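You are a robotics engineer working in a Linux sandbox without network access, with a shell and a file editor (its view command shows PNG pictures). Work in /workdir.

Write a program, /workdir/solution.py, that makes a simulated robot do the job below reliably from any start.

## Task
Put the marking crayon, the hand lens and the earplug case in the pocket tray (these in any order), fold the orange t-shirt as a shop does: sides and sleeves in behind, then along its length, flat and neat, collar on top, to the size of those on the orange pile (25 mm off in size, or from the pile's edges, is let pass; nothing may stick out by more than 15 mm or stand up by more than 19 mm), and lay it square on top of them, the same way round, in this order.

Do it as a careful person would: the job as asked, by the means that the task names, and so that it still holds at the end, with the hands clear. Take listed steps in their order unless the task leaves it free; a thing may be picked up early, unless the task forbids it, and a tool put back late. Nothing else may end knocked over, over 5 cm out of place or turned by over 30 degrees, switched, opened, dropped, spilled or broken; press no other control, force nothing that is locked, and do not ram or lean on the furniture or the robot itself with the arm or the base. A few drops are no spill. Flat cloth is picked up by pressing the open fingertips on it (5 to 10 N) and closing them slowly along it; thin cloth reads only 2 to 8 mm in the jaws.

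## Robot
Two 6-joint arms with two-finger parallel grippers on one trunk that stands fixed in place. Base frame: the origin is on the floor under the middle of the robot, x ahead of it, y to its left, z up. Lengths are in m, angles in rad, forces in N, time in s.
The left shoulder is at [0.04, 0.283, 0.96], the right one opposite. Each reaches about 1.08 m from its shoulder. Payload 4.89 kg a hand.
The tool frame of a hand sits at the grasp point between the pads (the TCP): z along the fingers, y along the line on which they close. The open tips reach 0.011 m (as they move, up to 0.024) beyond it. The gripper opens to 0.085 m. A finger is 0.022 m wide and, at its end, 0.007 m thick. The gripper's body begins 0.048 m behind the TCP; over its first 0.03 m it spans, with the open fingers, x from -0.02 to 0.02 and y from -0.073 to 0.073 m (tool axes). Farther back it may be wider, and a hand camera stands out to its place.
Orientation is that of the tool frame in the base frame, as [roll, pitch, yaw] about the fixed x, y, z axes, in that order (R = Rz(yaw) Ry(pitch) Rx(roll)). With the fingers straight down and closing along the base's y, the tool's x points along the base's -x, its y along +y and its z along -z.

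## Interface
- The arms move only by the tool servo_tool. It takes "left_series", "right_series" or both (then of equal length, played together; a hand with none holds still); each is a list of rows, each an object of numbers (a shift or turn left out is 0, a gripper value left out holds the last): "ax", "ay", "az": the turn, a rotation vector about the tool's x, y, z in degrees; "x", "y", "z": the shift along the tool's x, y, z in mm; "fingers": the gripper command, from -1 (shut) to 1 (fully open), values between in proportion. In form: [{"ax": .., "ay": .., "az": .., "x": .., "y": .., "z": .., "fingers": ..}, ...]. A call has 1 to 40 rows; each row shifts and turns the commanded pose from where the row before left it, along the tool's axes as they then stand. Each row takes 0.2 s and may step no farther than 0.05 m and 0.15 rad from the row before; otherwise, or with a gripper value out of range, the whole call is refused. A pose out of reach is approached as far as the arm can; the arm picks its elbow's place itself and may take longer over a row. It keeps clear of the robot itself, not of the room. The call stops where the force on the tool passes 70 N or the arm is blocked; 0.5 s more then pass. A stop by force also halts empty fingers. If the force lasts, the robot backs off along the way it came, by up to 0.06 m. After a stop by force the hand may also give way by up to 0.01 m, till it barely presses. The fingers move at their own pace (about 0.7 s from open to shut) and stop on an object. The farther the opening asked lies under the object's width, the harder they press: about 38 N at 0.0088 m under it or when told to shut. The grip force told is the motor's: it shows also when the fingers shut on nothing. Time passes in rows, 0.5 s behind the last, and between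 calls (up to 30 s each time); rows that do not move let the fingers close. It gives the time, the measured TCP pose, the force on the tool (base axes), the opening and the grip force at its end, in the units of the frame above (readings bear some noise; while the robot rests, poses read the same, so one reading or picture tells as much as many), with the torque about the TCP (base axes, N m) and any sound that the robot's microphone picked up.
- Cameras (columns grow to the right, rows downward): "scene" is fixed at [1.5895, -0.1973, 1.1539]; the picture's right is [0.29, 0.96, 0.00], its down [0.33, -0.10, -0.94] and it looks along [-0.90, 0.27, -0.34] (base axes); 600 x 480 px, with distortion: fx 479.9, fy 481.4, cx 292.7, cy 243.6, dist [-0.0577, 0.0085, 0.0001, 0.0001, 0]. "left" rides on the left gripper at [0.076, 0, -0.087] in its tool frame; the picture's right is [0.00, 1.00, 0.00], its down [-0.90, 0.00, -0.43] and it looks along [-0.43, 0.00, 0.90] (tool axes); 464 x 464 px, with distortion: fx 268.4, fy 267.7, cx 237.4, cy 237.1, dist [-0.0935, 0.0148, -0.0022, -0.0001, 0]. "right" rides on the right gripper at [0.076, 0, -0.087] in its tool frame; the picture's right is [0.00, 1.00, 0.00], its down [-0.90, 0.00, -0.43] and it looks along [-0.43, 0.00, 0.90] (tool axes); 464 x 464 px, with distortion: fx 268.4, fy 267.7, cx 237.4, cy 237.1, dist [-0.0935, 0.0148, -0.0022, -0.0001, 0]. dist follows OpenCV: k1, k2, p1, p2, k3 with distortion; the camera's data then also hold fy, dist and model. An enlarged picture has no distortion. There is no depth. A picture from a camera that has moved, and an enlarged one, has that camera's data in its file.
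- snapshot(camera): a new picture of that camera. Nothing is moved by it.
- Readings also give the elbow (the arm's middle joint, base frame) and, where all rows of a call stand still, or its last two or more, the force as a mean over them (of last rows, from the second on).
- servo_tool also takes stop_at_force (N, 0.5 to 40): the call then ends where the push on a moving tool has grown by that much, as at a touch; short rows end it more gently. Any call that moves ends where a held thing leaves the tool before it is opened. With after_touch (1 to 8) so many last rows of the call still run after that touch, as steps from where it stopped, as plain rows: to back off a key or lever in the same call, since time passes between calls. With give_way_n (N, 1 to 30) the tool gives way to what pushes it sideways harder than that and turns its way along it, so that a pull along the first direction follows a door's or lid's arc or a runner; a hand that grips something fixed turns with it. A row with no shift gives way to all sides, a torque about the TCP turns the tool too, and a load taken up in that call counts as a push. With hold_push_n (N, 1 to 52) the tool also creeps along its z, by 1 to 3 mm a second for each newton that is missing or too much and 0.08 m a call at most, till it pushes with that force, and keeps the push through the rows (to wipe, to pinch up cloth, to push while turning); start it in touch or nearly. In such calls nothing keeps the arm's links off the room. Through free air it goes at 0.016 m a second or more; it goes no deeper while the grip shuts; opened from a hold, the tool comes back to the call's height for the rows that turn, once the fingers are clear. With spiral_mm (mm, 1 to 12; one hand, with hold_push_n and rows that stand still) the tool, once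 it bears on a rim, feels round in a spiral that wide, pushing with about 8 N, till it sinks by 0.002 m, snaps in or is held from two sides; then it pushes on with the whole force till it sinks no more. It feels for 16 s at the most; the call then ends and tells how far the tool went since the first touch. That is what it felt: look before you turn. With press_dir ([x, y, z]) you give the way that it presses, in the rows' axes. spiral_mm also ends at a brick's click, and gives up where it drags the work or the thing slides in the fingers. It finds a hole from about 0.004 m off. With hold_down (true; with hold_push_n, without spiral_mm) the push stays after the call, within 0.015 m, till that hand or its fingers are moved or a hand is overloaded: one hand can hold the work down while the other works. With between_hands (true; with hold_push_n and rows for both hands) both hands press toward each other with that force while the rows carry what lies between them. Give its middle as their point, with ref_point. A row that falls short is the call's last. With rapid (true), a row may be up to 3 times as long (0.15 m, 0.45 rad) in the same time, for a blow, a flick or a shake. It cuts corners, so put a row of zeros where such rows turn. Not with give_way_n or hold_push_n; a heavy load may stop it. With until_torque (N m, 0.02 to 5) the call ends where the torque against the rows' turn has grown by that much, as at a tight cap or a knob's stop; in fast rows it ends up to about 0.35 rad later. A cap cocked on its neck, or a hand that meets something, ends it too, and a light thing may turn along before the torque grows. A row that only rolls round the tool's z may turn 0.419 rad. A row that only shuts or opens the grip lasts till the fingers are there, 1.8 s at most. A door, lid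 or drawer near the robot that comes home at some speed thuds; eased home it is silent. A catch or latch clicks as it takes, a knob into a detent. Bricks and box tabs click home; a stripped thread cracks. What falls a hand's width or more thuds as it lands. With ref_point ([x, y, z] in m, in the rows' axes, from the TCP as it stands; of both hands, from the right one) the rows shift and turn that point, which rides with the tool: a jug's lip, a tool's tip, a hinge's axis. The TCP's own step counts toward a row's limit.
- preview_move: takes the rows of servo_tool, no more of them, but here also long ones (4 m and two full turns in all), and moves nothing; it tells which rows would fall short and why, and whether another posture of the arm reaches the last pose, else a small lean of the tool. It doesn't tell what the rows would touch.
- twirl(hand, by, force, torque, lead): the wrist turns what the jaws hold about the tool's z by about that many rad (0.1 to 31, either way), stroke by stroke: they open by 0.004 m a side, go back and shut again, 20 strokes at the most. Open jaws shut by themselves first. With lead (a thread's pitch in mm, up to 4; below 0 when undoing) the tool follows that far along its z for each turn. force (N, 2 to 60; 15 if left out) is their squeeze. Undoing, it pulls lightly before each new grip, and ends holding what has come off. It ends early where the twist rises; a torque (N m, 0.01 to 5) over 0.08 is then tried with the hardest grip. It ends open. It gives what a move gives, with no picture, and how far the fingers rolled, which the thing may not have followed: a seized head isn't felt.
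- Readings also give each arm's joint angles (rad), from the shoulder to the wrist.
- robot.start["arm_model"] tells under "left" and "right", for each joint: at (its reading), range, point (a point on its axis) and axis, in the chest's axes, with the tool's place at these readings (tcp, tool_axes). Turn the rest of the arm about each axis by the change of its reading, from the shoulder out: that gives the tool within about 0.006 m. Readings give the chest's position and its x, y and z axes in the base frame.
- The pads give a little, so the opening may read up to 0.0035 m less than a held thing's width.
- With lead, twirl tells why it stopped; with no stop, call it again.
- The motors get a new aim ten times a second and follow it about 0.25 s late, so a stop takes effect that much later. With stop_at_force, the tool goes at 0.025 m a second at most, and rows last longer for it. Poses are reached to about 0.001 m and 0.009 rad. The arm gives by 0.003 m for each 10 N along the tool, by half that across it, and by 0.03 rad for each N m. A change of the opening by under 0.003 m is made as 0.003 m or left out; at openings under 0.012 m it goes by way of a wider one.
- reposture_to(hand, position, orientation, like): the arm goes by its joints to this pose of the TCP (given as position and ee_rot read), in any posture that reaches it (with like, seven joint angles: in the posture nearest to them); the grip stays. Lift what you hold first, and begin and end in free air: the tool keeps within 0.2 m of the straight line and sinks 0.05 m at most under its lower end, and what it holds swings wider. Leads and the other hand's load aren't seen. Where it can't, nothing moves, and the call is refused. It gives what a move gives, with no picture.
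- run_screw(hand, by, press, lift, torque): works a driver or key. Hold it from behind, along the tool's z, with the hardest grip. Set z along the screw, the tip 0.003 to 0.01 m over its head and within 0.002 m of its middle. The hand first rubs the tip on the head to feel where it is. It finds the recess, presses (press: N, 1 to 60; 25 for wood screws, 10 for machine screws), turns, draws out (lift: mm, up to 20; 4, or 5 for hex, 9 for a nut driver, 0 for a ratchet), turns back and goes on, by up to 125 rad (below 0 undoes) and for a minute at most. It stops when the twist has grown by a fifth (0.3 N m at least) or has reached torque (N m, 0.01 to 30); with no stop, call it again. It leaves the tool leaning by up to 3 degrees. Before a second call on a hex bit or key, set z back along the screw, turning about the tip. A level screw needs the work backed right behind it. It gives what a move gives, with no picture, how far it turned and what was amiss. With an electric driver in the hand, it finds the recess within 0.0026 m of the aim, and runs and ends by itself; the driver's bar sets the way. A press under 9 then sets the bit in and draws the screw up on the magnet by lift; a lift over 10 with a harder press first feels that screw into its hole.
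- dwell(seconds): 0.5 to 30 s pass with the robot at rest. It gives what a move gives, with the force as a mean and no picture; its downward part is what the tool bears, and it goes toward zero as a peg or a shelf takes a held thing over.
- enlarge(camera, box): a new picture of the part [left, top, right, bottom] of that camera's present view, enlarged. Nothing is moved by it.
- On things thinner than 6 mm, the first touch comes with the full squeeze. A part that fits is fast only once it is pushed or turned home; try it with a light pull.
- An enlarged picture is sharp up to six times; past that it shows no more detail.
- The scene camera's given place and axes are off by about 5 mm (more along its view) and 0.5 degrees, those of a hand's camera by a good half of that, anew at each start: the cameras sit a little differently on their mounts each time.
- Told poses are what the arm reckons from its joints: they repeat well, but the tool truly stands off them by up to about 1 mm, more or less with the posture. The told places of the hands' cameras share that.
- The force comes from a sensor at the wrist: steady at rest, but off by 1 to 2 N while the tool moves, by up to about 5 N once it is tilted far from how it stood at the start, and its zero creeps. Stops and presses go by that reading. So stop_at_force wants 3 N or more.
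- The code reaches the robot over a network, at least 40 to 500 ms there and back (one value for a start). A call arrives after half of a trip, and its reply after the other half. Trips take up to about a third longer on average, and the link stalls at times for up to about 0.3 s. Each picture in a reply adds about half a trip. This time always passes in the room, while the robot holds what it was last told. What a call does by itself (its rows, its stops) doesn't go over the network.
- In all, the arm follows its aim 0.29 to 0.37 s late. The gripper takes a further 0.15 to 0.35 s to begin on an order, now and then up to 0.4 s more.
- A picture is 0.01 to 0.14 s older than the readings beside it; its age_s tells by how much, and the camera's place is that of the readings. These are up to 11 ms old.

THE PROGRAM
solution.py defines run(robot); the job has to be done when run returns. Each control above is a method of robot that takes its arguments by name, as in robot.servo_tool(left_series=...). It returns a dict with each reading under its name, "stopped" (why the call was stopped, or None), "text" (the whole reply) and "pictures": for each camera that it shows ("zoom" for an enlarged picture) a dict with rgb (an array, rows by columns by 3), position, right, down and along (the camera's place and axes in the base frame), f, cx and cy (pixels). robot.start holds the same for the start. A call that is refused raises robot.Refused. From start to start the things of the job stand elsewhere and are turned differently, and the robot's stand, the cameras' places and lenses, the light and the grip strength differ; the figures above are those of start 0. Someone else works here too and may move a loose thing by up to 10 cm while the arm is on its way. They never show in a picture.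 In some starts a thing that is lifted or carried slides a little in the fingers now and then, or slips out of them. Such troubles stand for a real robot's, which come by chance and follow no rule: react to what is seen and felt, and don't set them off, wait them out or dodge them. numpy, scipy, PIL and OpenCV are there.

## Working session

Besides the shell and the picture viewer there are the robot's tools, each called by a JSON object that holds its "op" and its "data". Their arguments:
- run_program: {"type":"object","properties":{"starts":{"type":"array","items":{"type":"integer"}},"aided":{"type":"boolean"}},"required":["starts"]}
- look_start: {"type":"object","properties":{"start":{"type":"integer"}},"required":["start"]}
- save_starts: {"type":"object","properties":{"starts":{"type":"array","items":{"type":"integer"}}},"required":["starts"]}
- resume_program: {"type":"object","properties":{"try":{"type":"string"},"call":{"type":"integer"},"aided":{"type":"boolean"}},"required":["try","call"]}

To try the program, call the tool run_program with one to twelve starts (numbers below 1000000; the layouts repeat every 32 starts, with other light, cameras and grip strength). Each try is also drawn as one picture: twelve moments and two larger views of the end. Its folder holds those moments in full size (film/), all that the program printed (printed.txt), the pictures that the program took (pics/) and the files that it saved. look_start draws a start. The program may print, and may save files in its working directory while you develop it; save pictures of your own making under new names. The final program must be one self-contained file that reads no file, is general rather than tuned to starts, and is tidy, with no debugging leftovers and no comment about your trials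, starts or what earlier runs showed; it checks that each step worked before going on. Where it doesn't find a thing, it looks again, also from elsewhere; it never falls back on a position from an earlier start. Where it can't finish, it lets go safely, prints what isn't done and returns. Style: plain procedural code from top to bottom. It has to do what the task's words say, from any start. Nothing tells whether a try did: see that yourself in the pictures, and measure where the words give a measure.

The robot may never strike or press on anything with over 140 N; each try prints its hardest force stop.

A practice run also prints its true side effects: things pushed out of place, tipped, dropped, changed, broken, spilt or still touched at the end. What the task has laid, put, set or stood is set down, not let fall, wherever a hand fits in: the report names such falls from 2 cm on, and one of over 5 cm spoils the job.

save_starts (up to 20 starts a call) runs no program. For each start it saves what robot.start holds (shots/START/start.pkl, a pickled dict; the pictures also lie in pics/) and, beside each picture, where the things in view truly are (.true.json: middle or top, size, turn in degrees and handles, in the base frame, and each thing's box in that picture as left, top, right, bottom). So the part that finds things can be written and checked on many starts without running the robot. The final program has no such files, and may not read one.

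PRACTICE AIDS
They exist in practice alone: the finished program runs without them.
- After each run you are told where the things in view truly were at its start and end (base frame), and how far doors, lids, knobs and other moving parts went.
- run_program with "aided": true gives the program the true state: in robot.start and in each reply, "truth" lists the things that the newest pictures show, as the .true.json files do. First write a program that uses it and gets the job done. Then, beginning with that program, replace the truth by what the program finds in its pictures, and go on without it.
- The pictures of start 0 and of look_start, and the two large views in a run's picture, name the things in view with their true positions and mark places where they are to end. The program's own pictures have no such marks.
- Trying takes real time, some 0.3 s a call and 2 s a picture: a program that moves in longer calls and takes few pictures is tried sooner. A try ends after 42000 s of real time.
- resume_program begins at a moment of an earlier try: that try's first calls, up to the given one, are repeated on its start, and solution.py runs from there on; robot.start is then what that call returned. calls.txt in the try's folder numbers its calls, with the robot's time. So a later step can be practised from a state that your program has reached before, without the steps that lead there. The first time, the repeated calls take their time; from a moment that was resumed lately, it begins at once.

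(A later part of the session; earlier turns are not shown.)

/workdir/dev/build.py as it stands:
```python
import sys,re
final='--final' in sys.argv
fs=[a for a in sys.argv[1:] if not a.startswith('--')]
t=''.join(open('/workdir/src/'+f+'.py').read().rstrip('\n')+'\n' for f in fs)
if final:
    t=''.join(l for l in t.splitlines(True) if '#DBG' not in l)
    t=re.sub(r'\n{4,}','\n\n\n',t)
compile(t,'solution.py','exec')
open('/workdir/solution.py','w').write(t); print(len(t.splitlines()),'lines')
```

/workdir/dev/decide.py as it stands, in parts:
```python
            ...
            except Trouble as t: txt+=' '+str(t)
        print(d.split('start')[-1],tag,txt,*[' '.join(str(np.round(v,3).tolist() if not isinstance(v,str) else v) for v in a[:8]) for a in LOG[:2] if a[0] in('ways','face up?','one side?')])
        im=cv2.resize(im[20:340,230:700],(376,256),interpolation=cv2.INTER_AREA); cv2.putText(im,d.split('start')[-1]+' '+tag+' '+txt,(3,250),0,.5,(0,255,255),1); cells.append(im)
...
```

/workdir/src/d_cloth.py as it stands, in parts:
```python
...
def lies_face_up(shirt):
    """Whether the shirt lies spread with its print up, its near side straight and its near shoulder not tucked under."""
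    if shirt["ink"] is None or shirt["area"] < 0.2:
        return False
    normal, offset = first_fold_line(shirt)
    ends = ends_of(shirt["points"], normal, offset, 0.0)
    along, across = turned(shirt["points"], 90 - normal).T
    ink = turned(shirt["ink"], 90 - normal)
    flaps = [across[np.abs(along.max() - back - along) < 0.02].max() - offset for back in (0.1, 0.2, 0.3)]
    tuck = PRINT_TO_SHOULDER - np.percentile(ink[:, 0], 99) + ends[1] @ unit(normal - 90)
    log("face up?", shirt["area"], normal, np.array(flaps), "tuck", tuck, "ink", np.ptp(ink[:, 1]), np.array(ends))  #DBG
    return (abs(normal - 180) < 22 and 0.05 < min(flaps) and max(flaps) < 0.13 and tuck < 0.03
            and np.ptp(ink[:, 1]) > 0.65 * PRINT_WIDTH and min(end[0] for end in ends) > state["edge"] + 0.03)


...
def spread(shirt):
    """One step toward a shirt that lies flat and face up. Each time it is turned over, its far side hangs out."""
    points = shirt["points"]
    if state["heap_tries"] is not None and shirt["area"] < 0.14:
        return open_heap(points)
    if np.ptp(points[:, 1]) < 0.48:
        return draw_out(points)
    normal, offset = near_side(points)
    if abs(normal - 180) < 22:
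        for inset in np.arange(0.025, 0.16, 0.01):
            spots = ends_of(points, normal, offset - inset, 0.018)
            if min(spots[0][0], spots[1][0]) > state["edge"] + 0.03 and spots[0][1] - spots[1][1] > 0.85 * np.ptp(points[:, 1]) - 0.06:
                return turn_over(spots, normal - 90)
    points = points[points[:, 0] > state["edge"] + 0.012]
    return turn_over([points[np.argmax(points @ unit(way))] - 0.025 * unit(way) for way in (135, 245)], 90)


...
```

View /workdir/tmp/s.png

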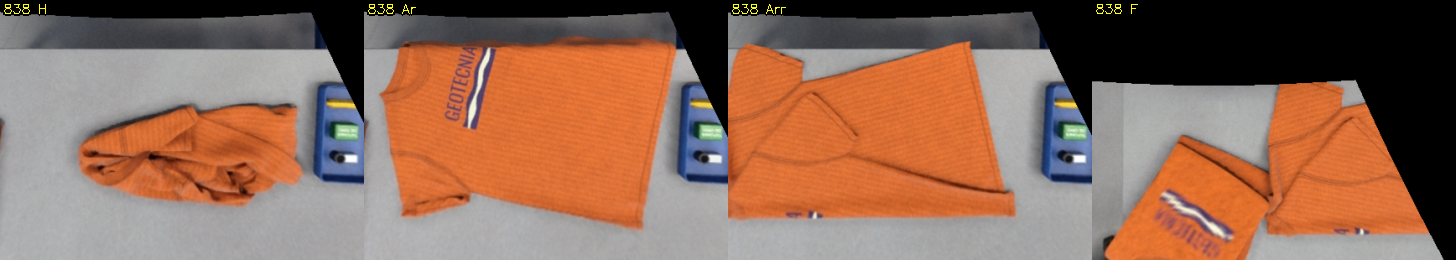

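```bash
cd /workdir && sed -i 's/if not isinstance(v,str) else v/if not isinstance(v,(str,bool)) else v/' dev/decide.py && python3 dev/decide.py 014 tmp/s.png A,Ar,Arr,B | cut -c1-200
```

```text
768 A -> 1 ways [90.546, 90.0, 90.0] face up? 0.264 180.0 [0.086, 0.09, 0.084] tuck 0.009 ink 0.156
768 B -> 2 one side? True [0.378, 0.382, 0.386, 0.386] 3713
803 A -> 0 ways [93.225, 97.595, 97.97] face up? 0.227 187.595 [0.106, 0.114, 0.117] tuck 0.096 ink 0.087
803 Ar -> 0
803 Arr -> 0
803 B -> 0 one side? True [0.246, 0.256, 0.286, 0.378] 1041
838 A -> 0 ways [92.291, 94.764, 97.326] face up? 0.223 184.764 [0.127, 0.13, 0.131] tuck 0.069 ink 0.071
838 Ar -> 0 ways [91.273, 75.874, 78.69] face up? 0.26 168.69 [0.049, 0.025, 0.007] tuck 0.329 ink 0.196
838 Arr -> 0
838 B -> 0 one side? True [0.317, 0.313, 0.301, 0.293] 1103
865 A -> 0 ways [101.059, 90.521, 102.436] face up? 0.206 191.059 [0.105, 0.1, 0.091] tuck 0.095 ink 0.146
865 Ar -> 0 ways [90.573, 83.157, 87.818] face up? 0.273 177.818 [0.061, 0.055, 0.054] tuck -0.011 ink 0.193
865 B -> 0 one side? True [0.294, 0.282, 0.258, 0.254] 513
904 A -> 0 ways [93.814, 93.814, 97.595] face up? 0.252 183.814 [0.138, 0.138, 0.132] tuck 0.016 ink 0.15
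904 B -> 2 one side? True [0.37, 0.376, 0.38, 0.384] 4131
945 A -> 1 ways [91.942, 88.164, 90.546] face up? 0.279 180.546 [0.081, 0.078, 0.073] tuck 0.008 ink 0.19
945 B -> 2 one side? True [0.405, 0.407, 0.407, 0.408] 3080
965 A 
1006 A -> 0 ways [92.291, 90.0, 93.576] face up? 0.234 182.291 [0.13, 0.134, 0.128] tuck 0.07 ink 0.077
1006 B -> 0 one side? True [0.318, 0.322, 0.322, 0.321] 3245
1052 A -> 0 ways [93.814, 94.989, 98.409] face up? 0.249 184.989 [0.133, 0.136, 0.128] tuck 0.034 ink 0.155
1052 B -> 2 one side? True [0.362, 0.366, 0.368, 0.367] 2676
1085 A -> 0 ways [100.365, 96.026, 103.496] face up? 0.214 190.365 [0.117, 0.113, 0.102] tuck 0.088 ink 0.137
1085 Ar -> 0 ways [90.0, 77.125, 79.796] face up? 0.258 169.796 [0.038, 0.026, 0.01] tuck 0.282 ink 0.198
1085 B -> 0 one side? True [0.32, 0.309, 0.301, 0.29] 602
1098 A -> 0 ways [91.909, 90.0, 95.937] face up? 0.242 181.909 [0.133, 0.133, 0.133] tuck 0.017 ink 0.156
1098 B -> 2 one side? True [0.349, 0.361, 0.37, 0.377] 4146
1141 A -> 1 ways [92.021, 90.0, 90.955] face up? 0.264 180.955 [0.088, 0.086, 0.082] tuck -0.002 ink 0.182
1141 B -> 2 one side? True [0.359, 0.369, 0.377, 0.383] 4098
```

View /workdir/tmp/s.png

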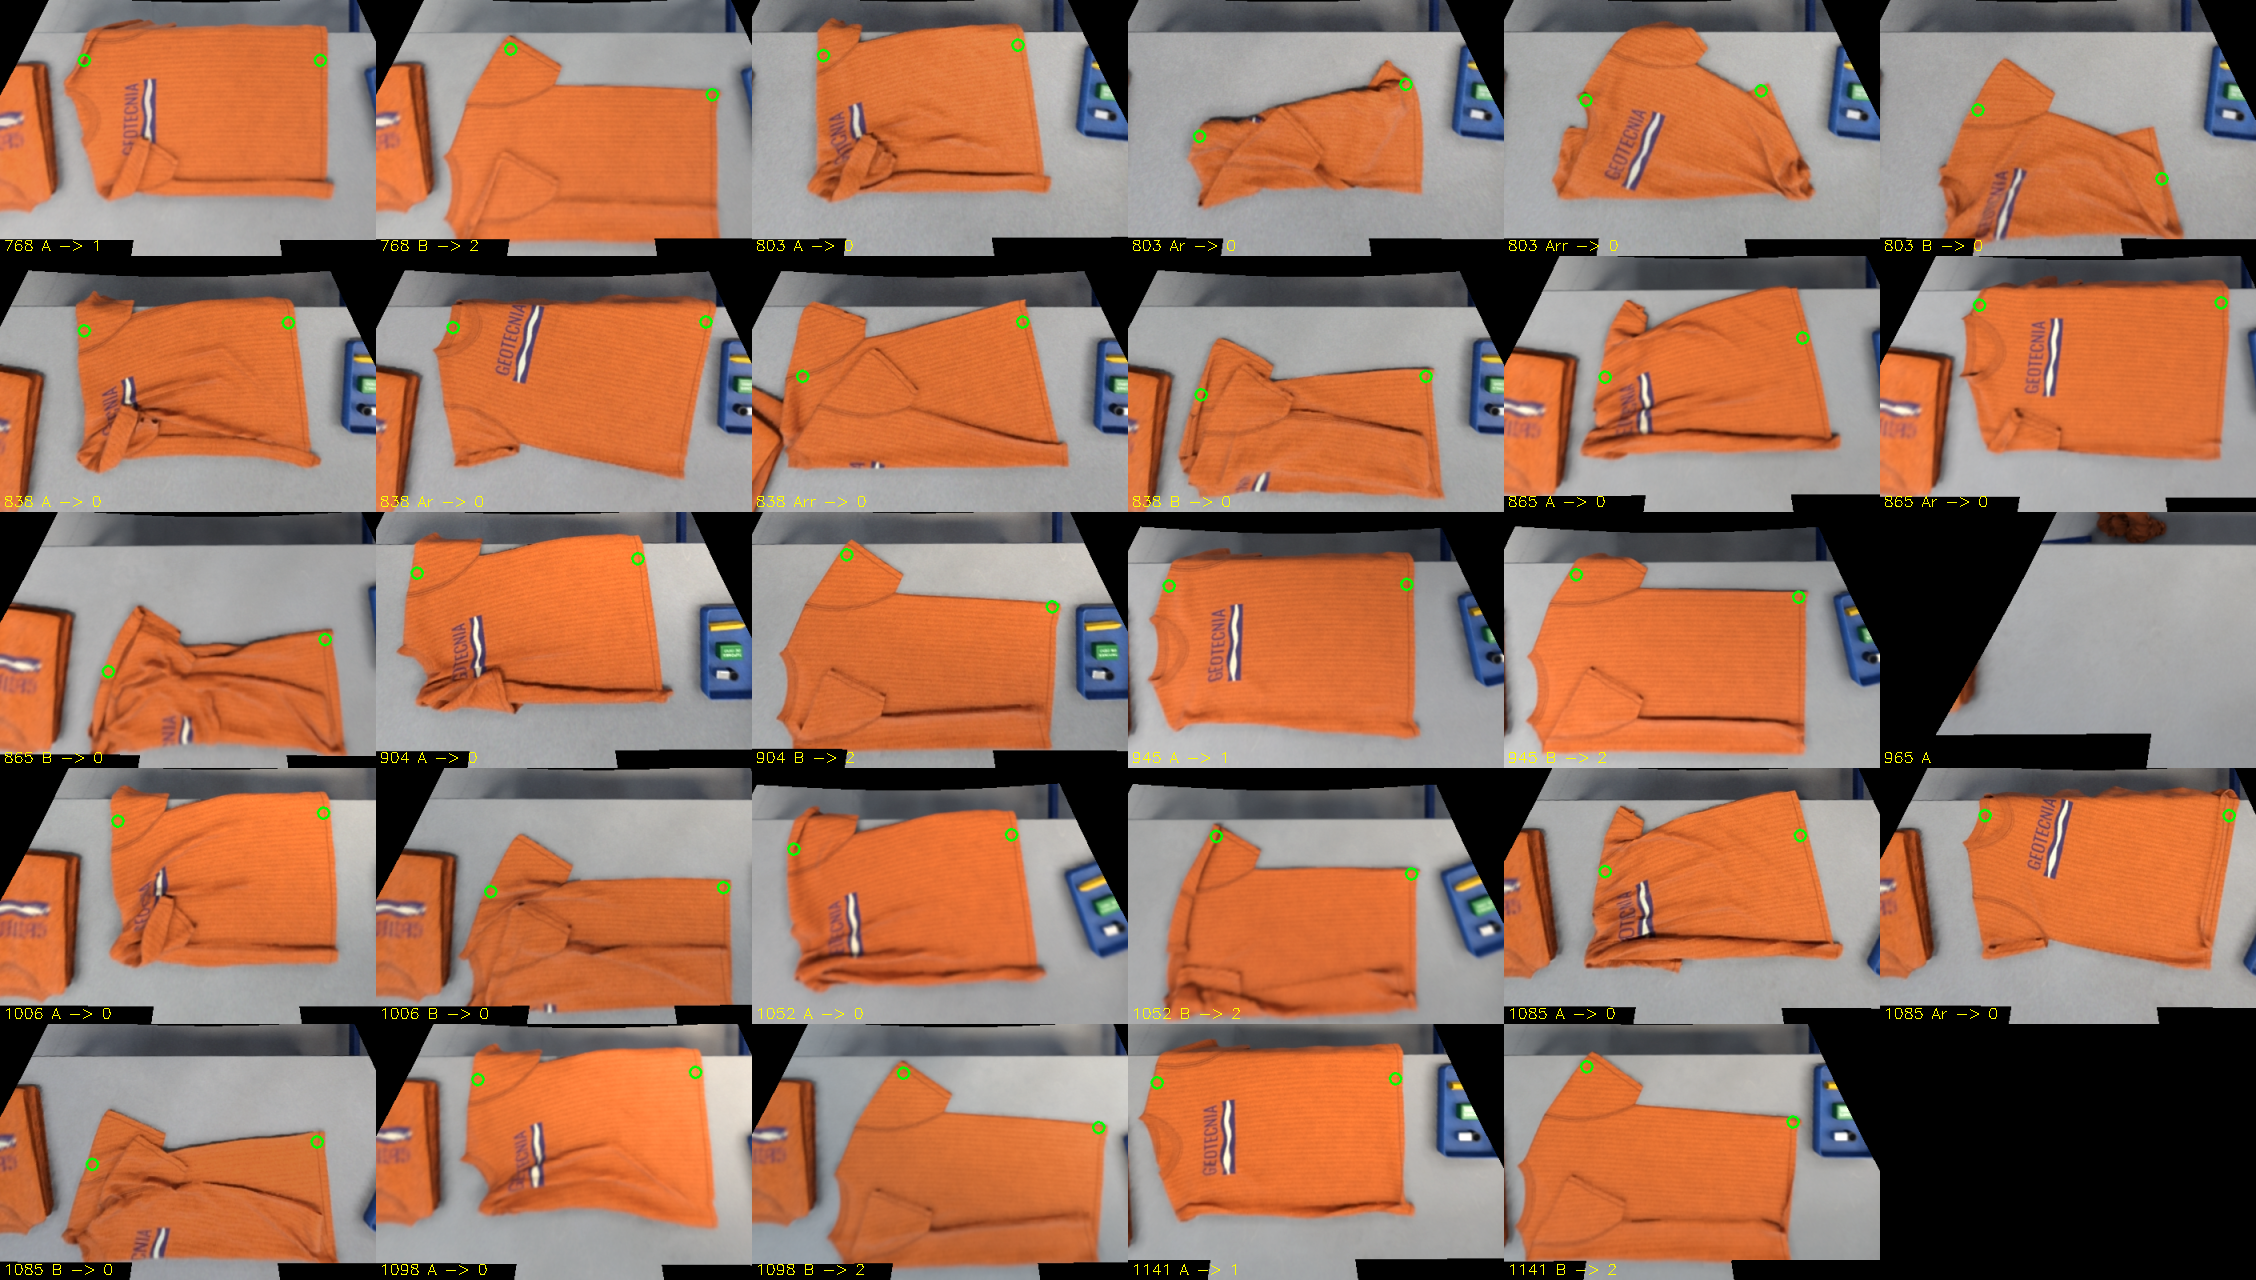

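```bash
cd /workdir && python3 - <<'E'
s=open('src/d_cloth.py').read()
a="spots[0][1] - spots[1][1] > 0.85 * np.ptp(points[:, 1]) - 0.06"; assert a in s
s=s.replace(a,"spots[0][1] - spots[1][1] > 0.44")
a="max(flaps) < 0.13 "; assert a in s
s=s.replace(a,"max(flaps) < 0.15 ")
open('src/d_cloth.py','w').write(s)
E
python3 dev/build.py a_base b_vision c_items d_cloth e_run && (python3 dev/fake.py 1154 1187 1220 1253 1287 1321 > tmp/f1.txt 2>&1 & python3 dev/fake.py 1354 1387 1420 1458 1488 1532 > tmp/f2.txt 2>&1; wait; cat tmp/f1.txt tmp/f2.txt | cut -c1-400); rm -rf tmp/src_015; cp -r src tmp/src_015
```

```text
1441 lines
1154 sim 329 s, 235 calls, clear (0.06, 'D') unreach 0 [] hem 0.32 slides 0 looks 5 [] 01234
1187 sim 355 s, 251 calls, clear (0.087, 'D') unreach 0 [] hem 0.18 slides 0 looks 6 [] 01234
1220 sim 345 s, 248 calls, clear (0.074, 'D') unreach 0 [] hem 0.21 slides 0 looks 6 [] 01234
1253 sim 278 s, 199 calls, clear (0.076, 'D') unreach 0 [] hem 0.44 slides 0 looks 3 [] 01234
1287 sim 348 s, 248 calls, clear (0.09, 'D') unreach 0 [] hem 0.21 slides 0 looks 6 [] 01234
1321 sim 344 s, 248 calls, clear (0.064, 'D') unreach 0 [] hem 0.30 slides 0 looks 6 [] 01234
1354 sim 305 s, 216 calls, clear (0.056, 'D') unreach 0 [] hem 0.33 slides 0 looks 4 [] 01234
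1387 sim 334 s, 241 calls, clear (0.079, 'D') unreach 0 [] hem 0.25 slides 0 looks 6 [] 01234
1420 sim 318 s, 217 calls, clear (0.067, 'D') unreach 0 [] hem 0.29 slides 0 looks 4 [] 01234
1458 sim 364 s, 252 calls, clear (0.074, 'D') unreach 0 [] hem 0.21 slides 0 looks 6 [] 01234
1488 sim 366 s, 249 calls, clear (0.09, 'D') unreach 0 [] hem 0.21 slides 0 looks 6 [] 01234
1532 sim 365 s, 252 calls, clear (0.073, 'D') unreach 0 [] hem 0.20 slides 0 looks 6 [] 01234
```

```bash
cd /workdir; ls; ls runs | tail -5; wc -l solution.py; python3 -c "import ast;ast.parse(open('solution.py').read())"; diff <(cat src/a_base.py) tmp/src_015/a_base.py && echo same
```

```text
dev
pics
runs
shots
solution.py
src
start0
tmp
014_start838
014_start865
014_start904
014_start945
014_start965
1441 solution.py
same
```

{"op": "run_program", "data": {"starts": [1154,1187,1220,1253,1287,1321,1354,1387,1420,1458,1488,1532], "aided": true}}

```text
start 1154: the program ran to its end; ended at 649 s after 337 calls; force stops 0; side effects: none; picture: runs/015_start1154/film.png
truly, at the start (base frame, m): marking crayon middle [0.684, -0.238, 0.748], turned -107.0 degrees; pocket tray top [0.789, 0.451, 0.744], turned -117.0 degrees; hand lens middle [0.913, -0.162, 0.749], turned -80.0 degrees; earplug case middle [0.801, -0.269, 0.75], turned 24.0 degrees; orange t-shirt middle [0.836, 0.035, 0.758], its own corners (two of the hem, then the upper outer ends) [[0.928, 0.282, 0.742], [0.933, 0.215, 0.742], [0.957, 0.133, 0.773], [0.764, 0.049, 0.768]], the middle of its top edge [0.846, -0.119, 0.755], 28% lying open; pocket tray middle [0.789, 0.451, 0.755], turned -117.0 degrees
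truly, at the end (base frame, m): marking crayon middle [0.739, 0.455, 0.752], turned -27.0 degrees; pocket tray top [0.792, 0.438, 0.744], turned -118.0 degrees; hand lens middle [1.088, -0.147, 0.749], turned -5.0 degrees; earplug case middle [0.791, 0.429, 0.754], turned 62.0 degrees; orange t-shirt middle [0.781, -0.509, 0.791], its own corners (two of the hem, then the upper outer ends) [[0.899, -0.471, 0.788], [0.867, -0.535, 0.791], [0.856, -0.453, 0.793], [0.831, -0.534, 0.789]], the middle of its top edge [0.912, -0.491, 0.814], 26% lying open; folded orange t-shirt middle [0.799, -0.505, 0.769], turned -91.0 degrees
Not done: not all of the small things could be put in the tray

start 1187: the program ran to its end; ended at 511 s after 296 calls; force stops 0; side effects: none; picture: runs/015_start1187/film.png
truly, at the start (base frame, m): marking crayon middle [0.669, -0.456, 0.748], turned -101.0 degrees; pocket tray top [0.715, 0.202, 0.744], turned -95.0 degrees; hand lens middle [0.917, -0.369, 0.749], turned 50.0 degrees; earplug case middle [0.784, -0.479, 0.75], turned -30.0 degrees; orange t-shirt middle [0.775, -0.167, 0.758], its own corners (two of the hem, then the upper outer ends) [[0.85, 0.086, 0.742], [0.859, 0.019, 0.742], [0.888, -0.061, 0.773], [0.702, -0.158, 0.768]], the middle of its top edge [0.795, -0.32, 0.755], 28% lying open; pocket tray middle [0.715, 0.202, 0.755], turned -95.0 degrees
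truly, at the end (base frame, m): marking crayon middle [0.659, 0.196, 0.752], turned -8.0 degrees; pocket tray top [0.714, 0.193, 0.744], turned -96.0 degrees; hand lens middle [0.769, 0.174, 0.753], turned 171.0 degrees; earplug case middle [0.716, 0.189, 0.754], turned 83.0 degrees; orange t-shirt middle [0.811, -0.7, 0.791], its own corners (two of the hem, then the upper outer ends) [[0.953, -0.654, 0.789], [0.929, -0.752, 0.787], [0.891, -0.651, 0.791], [0.857, -0.72, 0.787]], the middle of its top edge [0.965, -0.701, 0.797], 27% lying open

start 1220: the program ran to its end; ended at 535 s after 272 calls; force stops 0; side effects: none; picture: runs/015_start1220/film.png
truly, at the start (base frame, m): marking crayon middle [0.772, -0.401, 0.748], turned -49.0 degrees; pocket tray top [0.83, 0.268, 0.744], turned -80.0 degrees; hand lens middle [0.957, -0.44, 0.749], turned -64.0 degrees; earplug case middle [0.954, -0.344, 0.75], turned -89.0 degrees; orange t-shirt middle [0.805, -0.083, 0.758], its own corners (two of the hem, then the upper outer ends) [[0.838, 0.179, 0.742], [0.858, 0.115, 0.742], [0.9, 0.04, 0.773], [0.731, -0.086, 0.768]], the middle of its top edge [0.85, -0.23, 0.755], 28% lying open; pocket tray middle [0.83, 0.268, 0.755], turned -80.0 degrees
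truly, at the end (base frame, m): marking crayon middle [0.749, 0.353, 0.752], turned -167.0 degrees; pocket tray top [0.813, 0.363, 0.744], turned -80.0 degrees; hand lens middle [0.87, 0.374, 0.753], turned -173.0 degrees; earplug case middle [0.79, 0.345, 0.754], turned -80.0 degrees; orange t-shirt middle [0.899, -0.688, 0.79], its own corners (two of the hem, then the upper outer ends) [[1.044, -0.618, 0.792], [1.016, -0.718, 0.792], [0.957, -0.637, 0.796], [0.969, -0.614, 0.789]], the middle of its top edge [1.065, -0.647, 0.785], 27% lying open
Not done: the tray is not back in its place

start 1253: the program ran to its end; ended at 433 s after 258 calls; force stops 0; side effects: none; picture: runs/015_start1253/film.png
truly, at the start (base frame, m): marking crayon middle [0.685, -0.029, 0.748], turned 169.0 degrees; pocket tray top [0.777, 0.714, 0.744], turned -83.0 degrees; hand lens middle [0.959, 0.025, 0.749], turned 127.0 degrees; earplug case middle [0.875, 0.041, 0.75], turned 15.0 degrees; orange t-shirt middle [0.772, 0.305, 0.758], its own corners (two of the hem, then the upper outer ends) [[0.825, 0.563, 0.742], [0.84, 0.497, 0.742], [0.876, 0.42, 0.773], [0.699, 0.308, 0.768]], the middle of its top edge [0.805, 0.154, 0.755], 28% lying open; folded orange t-shirt middle [0.819, -0.279, 0.769], turned -95.0 degrees; folded orange t-shirt middle [0.824, -0.281, 0.749], turned -97.0 degrees
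truly, at the end (base frame, m): marking crayon middle [0.711, 0.705, 0.752], turned 7.0 degrees; pocket tray top [0.777, 0.714, 0.744], turned -83.0 degrees; hand lens middle [0.832, 0.722, 0.753], turned -173.0 degrees; earplug case middle [0.773, 0.712, 0.754], turned -83.0 degrees; orange t-shirt middle [0.742, 0.098, 0.749], its own corners (two of the hem, then the upper outer ends) [[0.691, 0.434, 0.762], [0.778, 0.406, 0.757], [0.705, -0.085, 0.753], [0.781, -0.061, 0.768]], the middle of its top edge [0.732, -0.119, 0.75], 44% lying open; pocket tray middle [0.777, 0.714, 0.755], turned -83.0 degrees
Trying again: the cloth lies out of reach
Trying again: the cloth lies out of reach
Trying again: the cloth lies out of reach
Trying again: the cloth lies out of reach
Trying again: the cloth lies out of reach
Trying again: the cloth lies out of reach
Trying again: the cloth lies out of reach
Trying again: the cloth lies out of reach
Trying again: the cloth lies out of reach
Trying again: the cloth lies out of reach
Trying again: the cloth lies out of reach
Trying again: the cloth lies out of reach
Trying again: the cloth lies out of reach
Not done: the shirt could not be folded
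Not done: the pile cannot be made out

start 1287: the program ran to its end; ended at 524 s after 301 calls; force stops 0; side effects: none; picture: runs/015_start1287/film.png
truly, at the start (base frame, m): marking crayon middle [0.691, -0.407, 0.748], turned 162.0 degrees; pocket tray top [0.768, 0.293, 0.744], turned -74.0 degrees; hand lens middle [0.879, -0.386, 0.749], turned -143.0 degrees; earplug case middle [0.877, -0.456, 0.75], turned 3.0 degrees; orange t-shirt middle [0.749, -0.094, 0.758], its own corners (two of the hem, then the upper outer ends) [[0.8, 0.165, 0.742], [0.816, 0.099, 0.742], [0.852, 0.022, 0.773], [0.675, -0.091, 0.768]], the middle of its top edge [0.783, -0.244, 0.755], 28% lying open; pocket tray middle [0.768, 0.293, 0.755], turned -74.0 degrees
truly, at the end (base frame, m): marking crayon middle [0.687, 0.354, 0.752], turned 17.0 degrees; pocket tray top [0.744, 0.37, 0.744], turned -75.0 degrees; hand lens middle [0.803, 0.387, 0.753], turned -168.0 degrees; earplug case middle [0.743, 0.345, 0.754], turned 108.0 degrees; orange t-shirt middle [0.808, -0.681, 0.79], its own corners (two of the hem, then the upper outer ends) [[0.919, -0.613, 0.785], [0.954, -0.737, 0.78], [0.856, -0.609, 0.795], [0.88, -0.712, 0.784]], the middle of its top edge [0.989, -0.651, 0.781], 29% lying open
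Not done: the tray is not back in its place

start 1321: the program ran to its end; ended at 514 s after 255 calls; force stops 0; side effects: none; picture: runs/015_start1321/film.png
truly, at the start (base frame, m): marking crayon middle [0.687, -0.305, 0.748], turned -49.0 degrees; pocket tray top [0.8, 0.397, 0.744], turned -66.0 degrees; hand lens middle [0.93, -0.277, 0.749], turned 66.0 degrees; earplug case middle [0.879, -0.339, 0.75], turned 4.0 degrees; orange t-shirt middle [0.796, 0.012, 0.758], its own corners (two of the hem, then the upper outer ends) [[0.853, 0.27, 0.742], [0.867, 0.204, 0.742], [0.902, 0.126, 0.773], [0.723, 0.017, 0.768]], the middle of its top edge [0.827, -0.139, 0.755], 28% lying open
truly, at the end (base frame, m): marking crayon middle [0.739, 0.367, 0.752], turned -153.0 degrees; pocket tray top [0.797, 0.398, 0.744], turned -64.0 degrees; hand lens middle [0.844, 0.421, 0.753], turned 26.0 degrees; earplug case middle [0.793, 0.393, 0.754], turned -64.0 degrees; orange t-shirt middle [0.872, -0.571, 0.791], its own corners (two of the hem, then the upper outer ends) [[1.013, -0.523, 0.791], [0.951, -0.647, 0.793], [0.963, -0.538, 0.79], [0.912, -0.603, 0.786]], the middle of its top edge [0.985, -0.566, 0.814], 27% lying open

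start 1354: the program ran to its end; ended at 394 s after 222 calls; force stops 0; side effects: none; picture: runs/015_start1354/film.png
truly, at the start (base frame, m): marking crayon middle [0.678, -0.254, 0.748], turned -176.0 degrees; pocket tray top [0.889, 0.427, 0.744], turned -73.0 degrees; hand lens middle [0.989, -0.251, 0.749], turned -124.0 degrees; earplug case middle [0.745, -0.267, 0.75], turned 23.0 degrees; orange t-shirt middle [0.811, 0.061, 0.758], its own corners (two of the hem, then the upper outer ends) [[0.868, 0.318, 0.742], [0.882, 0.253, 0.742], [0.917, 0.174, 0.773], [0.738, 0.065, 0.768]], the middle of its top edge [0.842, -0.09, 0.755], 28% lying open
truly, at the end (base frame, m): marking crayon middle [0.823, 0.41, 0.752], turned -162.0 degrees; pocket tray top [0.886, 0.43, 0.744], turned -72.0 degrees; hand lens middle [0.937, 0.44, 0.753], turned -166.0 degrees; earplug case middle [0.883, 0.432, 0.754], turned 108.0 degrees; orange t-shirt middle [0.81, -0.521, 0.791], its own corners (two of the hem, then the upper outer ends) [[0.934, -0.481, 0.795], [0.909, -0.548, 0.792], [0.889, -0.459, 0.793], [0.888, -0.57, 0.788]], the middle of its top edge [0.92, -0.502, 0.818], 26% lying open

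start 1387: the program ran to its end; ended at 434 s after 263 calls; force stops 0; side effects: none; picture: runs/015_start1387/film.png
truly, at the start (base frame, m): marking crayon middle [0.707, -0.424, 0.748], turned -106.0 degrees; pocket tray top [0.742, 0.347, 0.744], turned -69.0 degrees; hand lens middle [0.938, -0.396, 0.749], turned 65.0 degrees; earplug case middle [0.83, -0.425, 0.75], turned -43.0 degrees; orange t-shirt middle [0.741, -0.042, 0.758], its own corners (two of the hem, then the upper outer ends) [[0.804, 0.215, 0.742], [0.816, 0.148, 0.742], [0.849, 0.069, 0.773], [0.668, -0.036, 0.768]], the middle of its top edge [0.768, -0.193, 0.755], 28% lying open; folded orange t-shirt middle [0.807, -0.652, 0.769], turned -89.0 degrees; folded orange t-shirt middle [0.813, -0.647, 0.749], turned -91.0 degrees; pocket tray middle [0.742, 0.347, 0.755], turned -69.0 degrees
truly, at the end (base frame, m): marking crayon middle [0.687, 0.318, 0.752], turned -160.0 degrees; pocket tray top [0.744, 0.34, 0.744], turned -70.0 degrees; hand lens middle [0.804, 0.358, 0.753], turned 19.0 degrees; earplug case middle [0.745, 0.338, 0.754], turned -70.0 degrees; orange t-shirt middle [0.786, -0.658, 0.79], its own corners (two of the hem, then the upper outer ends) [[0.932, -0.614, 0.787], [0.901, -0.695, 0.786], [0.857, -0.615, 0.793], [0.835, -0.665, 0.784]], the middle of its top edge [0.967, -0.645, 0.781], 28% lying open; folded orange t-shirt middle [0.811, -0.657, 0.769], turned -88.0 degrees

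start 1420: the program ran to its end; ended at 514 s after 242 calls; force stops 0; side effects: none; picture: runs/015_start1420/film.png
truly, at the start (base frame, m): marking crayon middle [0.636, -0.243, 0.748], turned -142.0 degrees; hand lens middle [0.947, -0.296, 0.749], turned -124.0 degrees; earplug case middle [0.733, -0.328, 0.75], turned 46.0 degrees; orange t-shirt middle [0.772, 0.005, 0.758], its own corners (two of the hem, then the upper outer ends) [[0.825, 0.263, 0.742], [0.839, 0.197, 0.742], [0.876, 0.12, 0.773], [0.698, 0.008, 0.768]], the middle of its top edge [0.805, -0.146, 0.755], 28% lying open; pocket tray middle [0.781, 0.4, 0.755], turned -68.0 degrees; folded orange t-shirt middle [0.863, -0.597, 0.769], turned -85.0 degrees
truly, at the end (base frame, m): marking crayon middle [0.72, 0.376, 0.752], turned -157.0 degrees; pocket tray top [0.781, 0.4, 0.744], turned -68.0 degrees; hand lens middle [0.834, 0.424, 0.753], turned -158.0 degrees; earplug case middle [0.749, 0.408, 0.754], turned 118.0 degrees; orange t-shirt middle [0.833, -0.599, 0.79], its own corners (two of the hem, then the upper outer ends) [[0.922, -0.495, 0.789], [0.92, -0.658, 0.794], [0.911, -0.538, 0.794], [0.899, -0.595, 0.784]], the middle of its top edge [0.977, -0.54, 0.781], 28% lying open
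Not done: the shirt could not be patted flat

start 1458: the program ran to its end; ended at 666 s after 372 calls; force stops 0; side effects: none; picture: runs/015_start1458/film.png
truly, at the start (base frame, m): marking crayon middle [0.736, -0.413, 0.748], turned 132.0 degrees; pocket tray top [0.868, 0.287, 0.744], turned -62.0 degrees; hand lens middle [0.973, -0.438, 0.749], turned 19.0 degrees; earplug case middle [0.839, -0.444, 0.75], turned 29.0 degrees; orange t-shirt middle [0.876, -0.108, 0.758], its own corners (two of the hem, then the upper outer ends) [[0.939, 0.149, 0.742], [0.952, 0.082, 0.742], [0.985, 0.003, 0.773], [0.803, -0.102, 0.768]], the middle of its top edge [0.903, -0.259, 0.755], 28% lying open
truly, at the end (base frame, m): marking crayon middle [0.814, 0.26, 0.752], turned 28.0 degrees; pocket tray top [0.872, 0.289, 0.744], turned -63.0 degrees; hand lens middle [0.726, -0.369, 0.749], turned 167.0 degrees; earplug case middle [0.865, 0.287, 0.754], turned -62.0 degrees; orange t-shirt middle [0.856, -0.681, 0.79], its own corners (two of the hem, then the upper outer ends) [[0.987, -0.642, 0.79], [0.966, -0.718, 0.79], [0.938, -0.643, 0.795], [0.937, -0.587, 0.789]], the middle of its top edge [0.967, -0.674, 0.799], 27% lying open
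Not done: not all of the small things could be put in the tray

start 1488: the program ran to its end; ended at 578 s after 276 calls; force stops 0; side effects: none; picture: runs/015_start1488/film.png
truly, at the start (base frame, m): marking crayon middle [0.724, -0.412, 0.748], turned 146.0 degrees; pocket tray top [0.721, 0.257, 0.744], turned -95.0 degrees; hand lens middle [0.946, -0.374, 0.749], turned 179.0 degrees; earplug case middle [0.864, -0.43, 0.75], turned -4.0 degrees; orange t-shirt middle [0.799, -0.08, 0.758], its own corners (two of the hem, then the upper outer ends) [[0.856, 0.178, 0.742], [0.87, 0.112, 0.742], [0.904, 0.033, 0.773], [0.725, -0.076, 0.768]], the middle of its top edge [0.83, -0.231, 0.755], 28% lying open; pocket tray middle [0.721, 0.257, 0.755], turned -95.0 degrees; folded orange t-shirt middle [0.867, -0.642, 0.769], turned -97.0 degrees; folded orange t-shirt middle [0.872, -0.643, 0.749], turned -99.0 degrees
truly, at the end (base frame, m): marking crayon middle [0.67, 0.258, 0.752], turned 175.0 degrees; pocket tray top [0.726, 0.256, 0.744], turned -94.0 degrees; earplug case middle [0.727, 0.254, 0.754], turned 85.0 degrees; orange t-shirt middle [0.907, -0.128, 0.745], its own corners (two of the hem, then the upper outer ends) [[0.766, 0.181, 0.76], [0.968, 0.186, 0.757], [0.924, -0.361, 0.746], [0.581, -0.243, 0.752]], the middle of its top edge [0.911, -0.423, 0.742], 72% lying open
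Not done: not all of the small things could be put in the tray
Not done: the shirt could not be folded

start 1532: the program ran to its end; ended at 546 s after 304 calls; force stops 0; side effects: none; picture: runs/015_start1532/film.png
truly, at the start (base frame, m): marking crayon middle [0.7, -0.448, 0.748], turned 177.0 degrees; pocket tray top [0.884, 0.246, 0.744], turned -69.0 degrees; hand lens middle [0.965, -0.41, 0.749], turned -136.0 degrees; earplug case middle [0.848, -0.476, 0.75], turned 28.0 degrees; orange t-shirt middle [0.798, -0.137, 0.758], its own corners (two of the hem, then the upper outer ends) [[0.863, 0.119, 0.742], [0.875, 0.053, 0.742], [0.907, -0.026, 0.773], [0.725, -0.13, 0.768]], the middle of its top edge [0.824, -0.289, 0.755], 28% lying open; pocket tray middle [0.884, 0.246, 0.755], turned -69.0 degrees
truly, at the end (base frame, m): marking crayon middle [0.822, 0.227, 0.752], turned 19.0 degrees; pocket tray top [0.882, 0.245, 0.744], turned -71.0 degrees; hand lens middle [0.934, 0.263, 0.753], turned -162.0 degrees; earplug case middle [0.88, 0.244, 0.754], turned -71.0 degrees; orange t-shirt middle [0.828, -0.758, 0.79], its own corners (two of the hem, then the upper outer ends) [[0.959, -0.68, 0.782], [0.945, -0.791, 0.79], [0.896, -0.722, 0.796], [0.899, -0.65, 0.789]], the middle of its top edge [0.962, -0.717, 0.803], 28% lying open; blue depth block middle [0.66, 0.8, 0.763], turned -180.0 degrees; core piece middle [0.552, 0.875, 0.764], turned -180.0 degrees
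```

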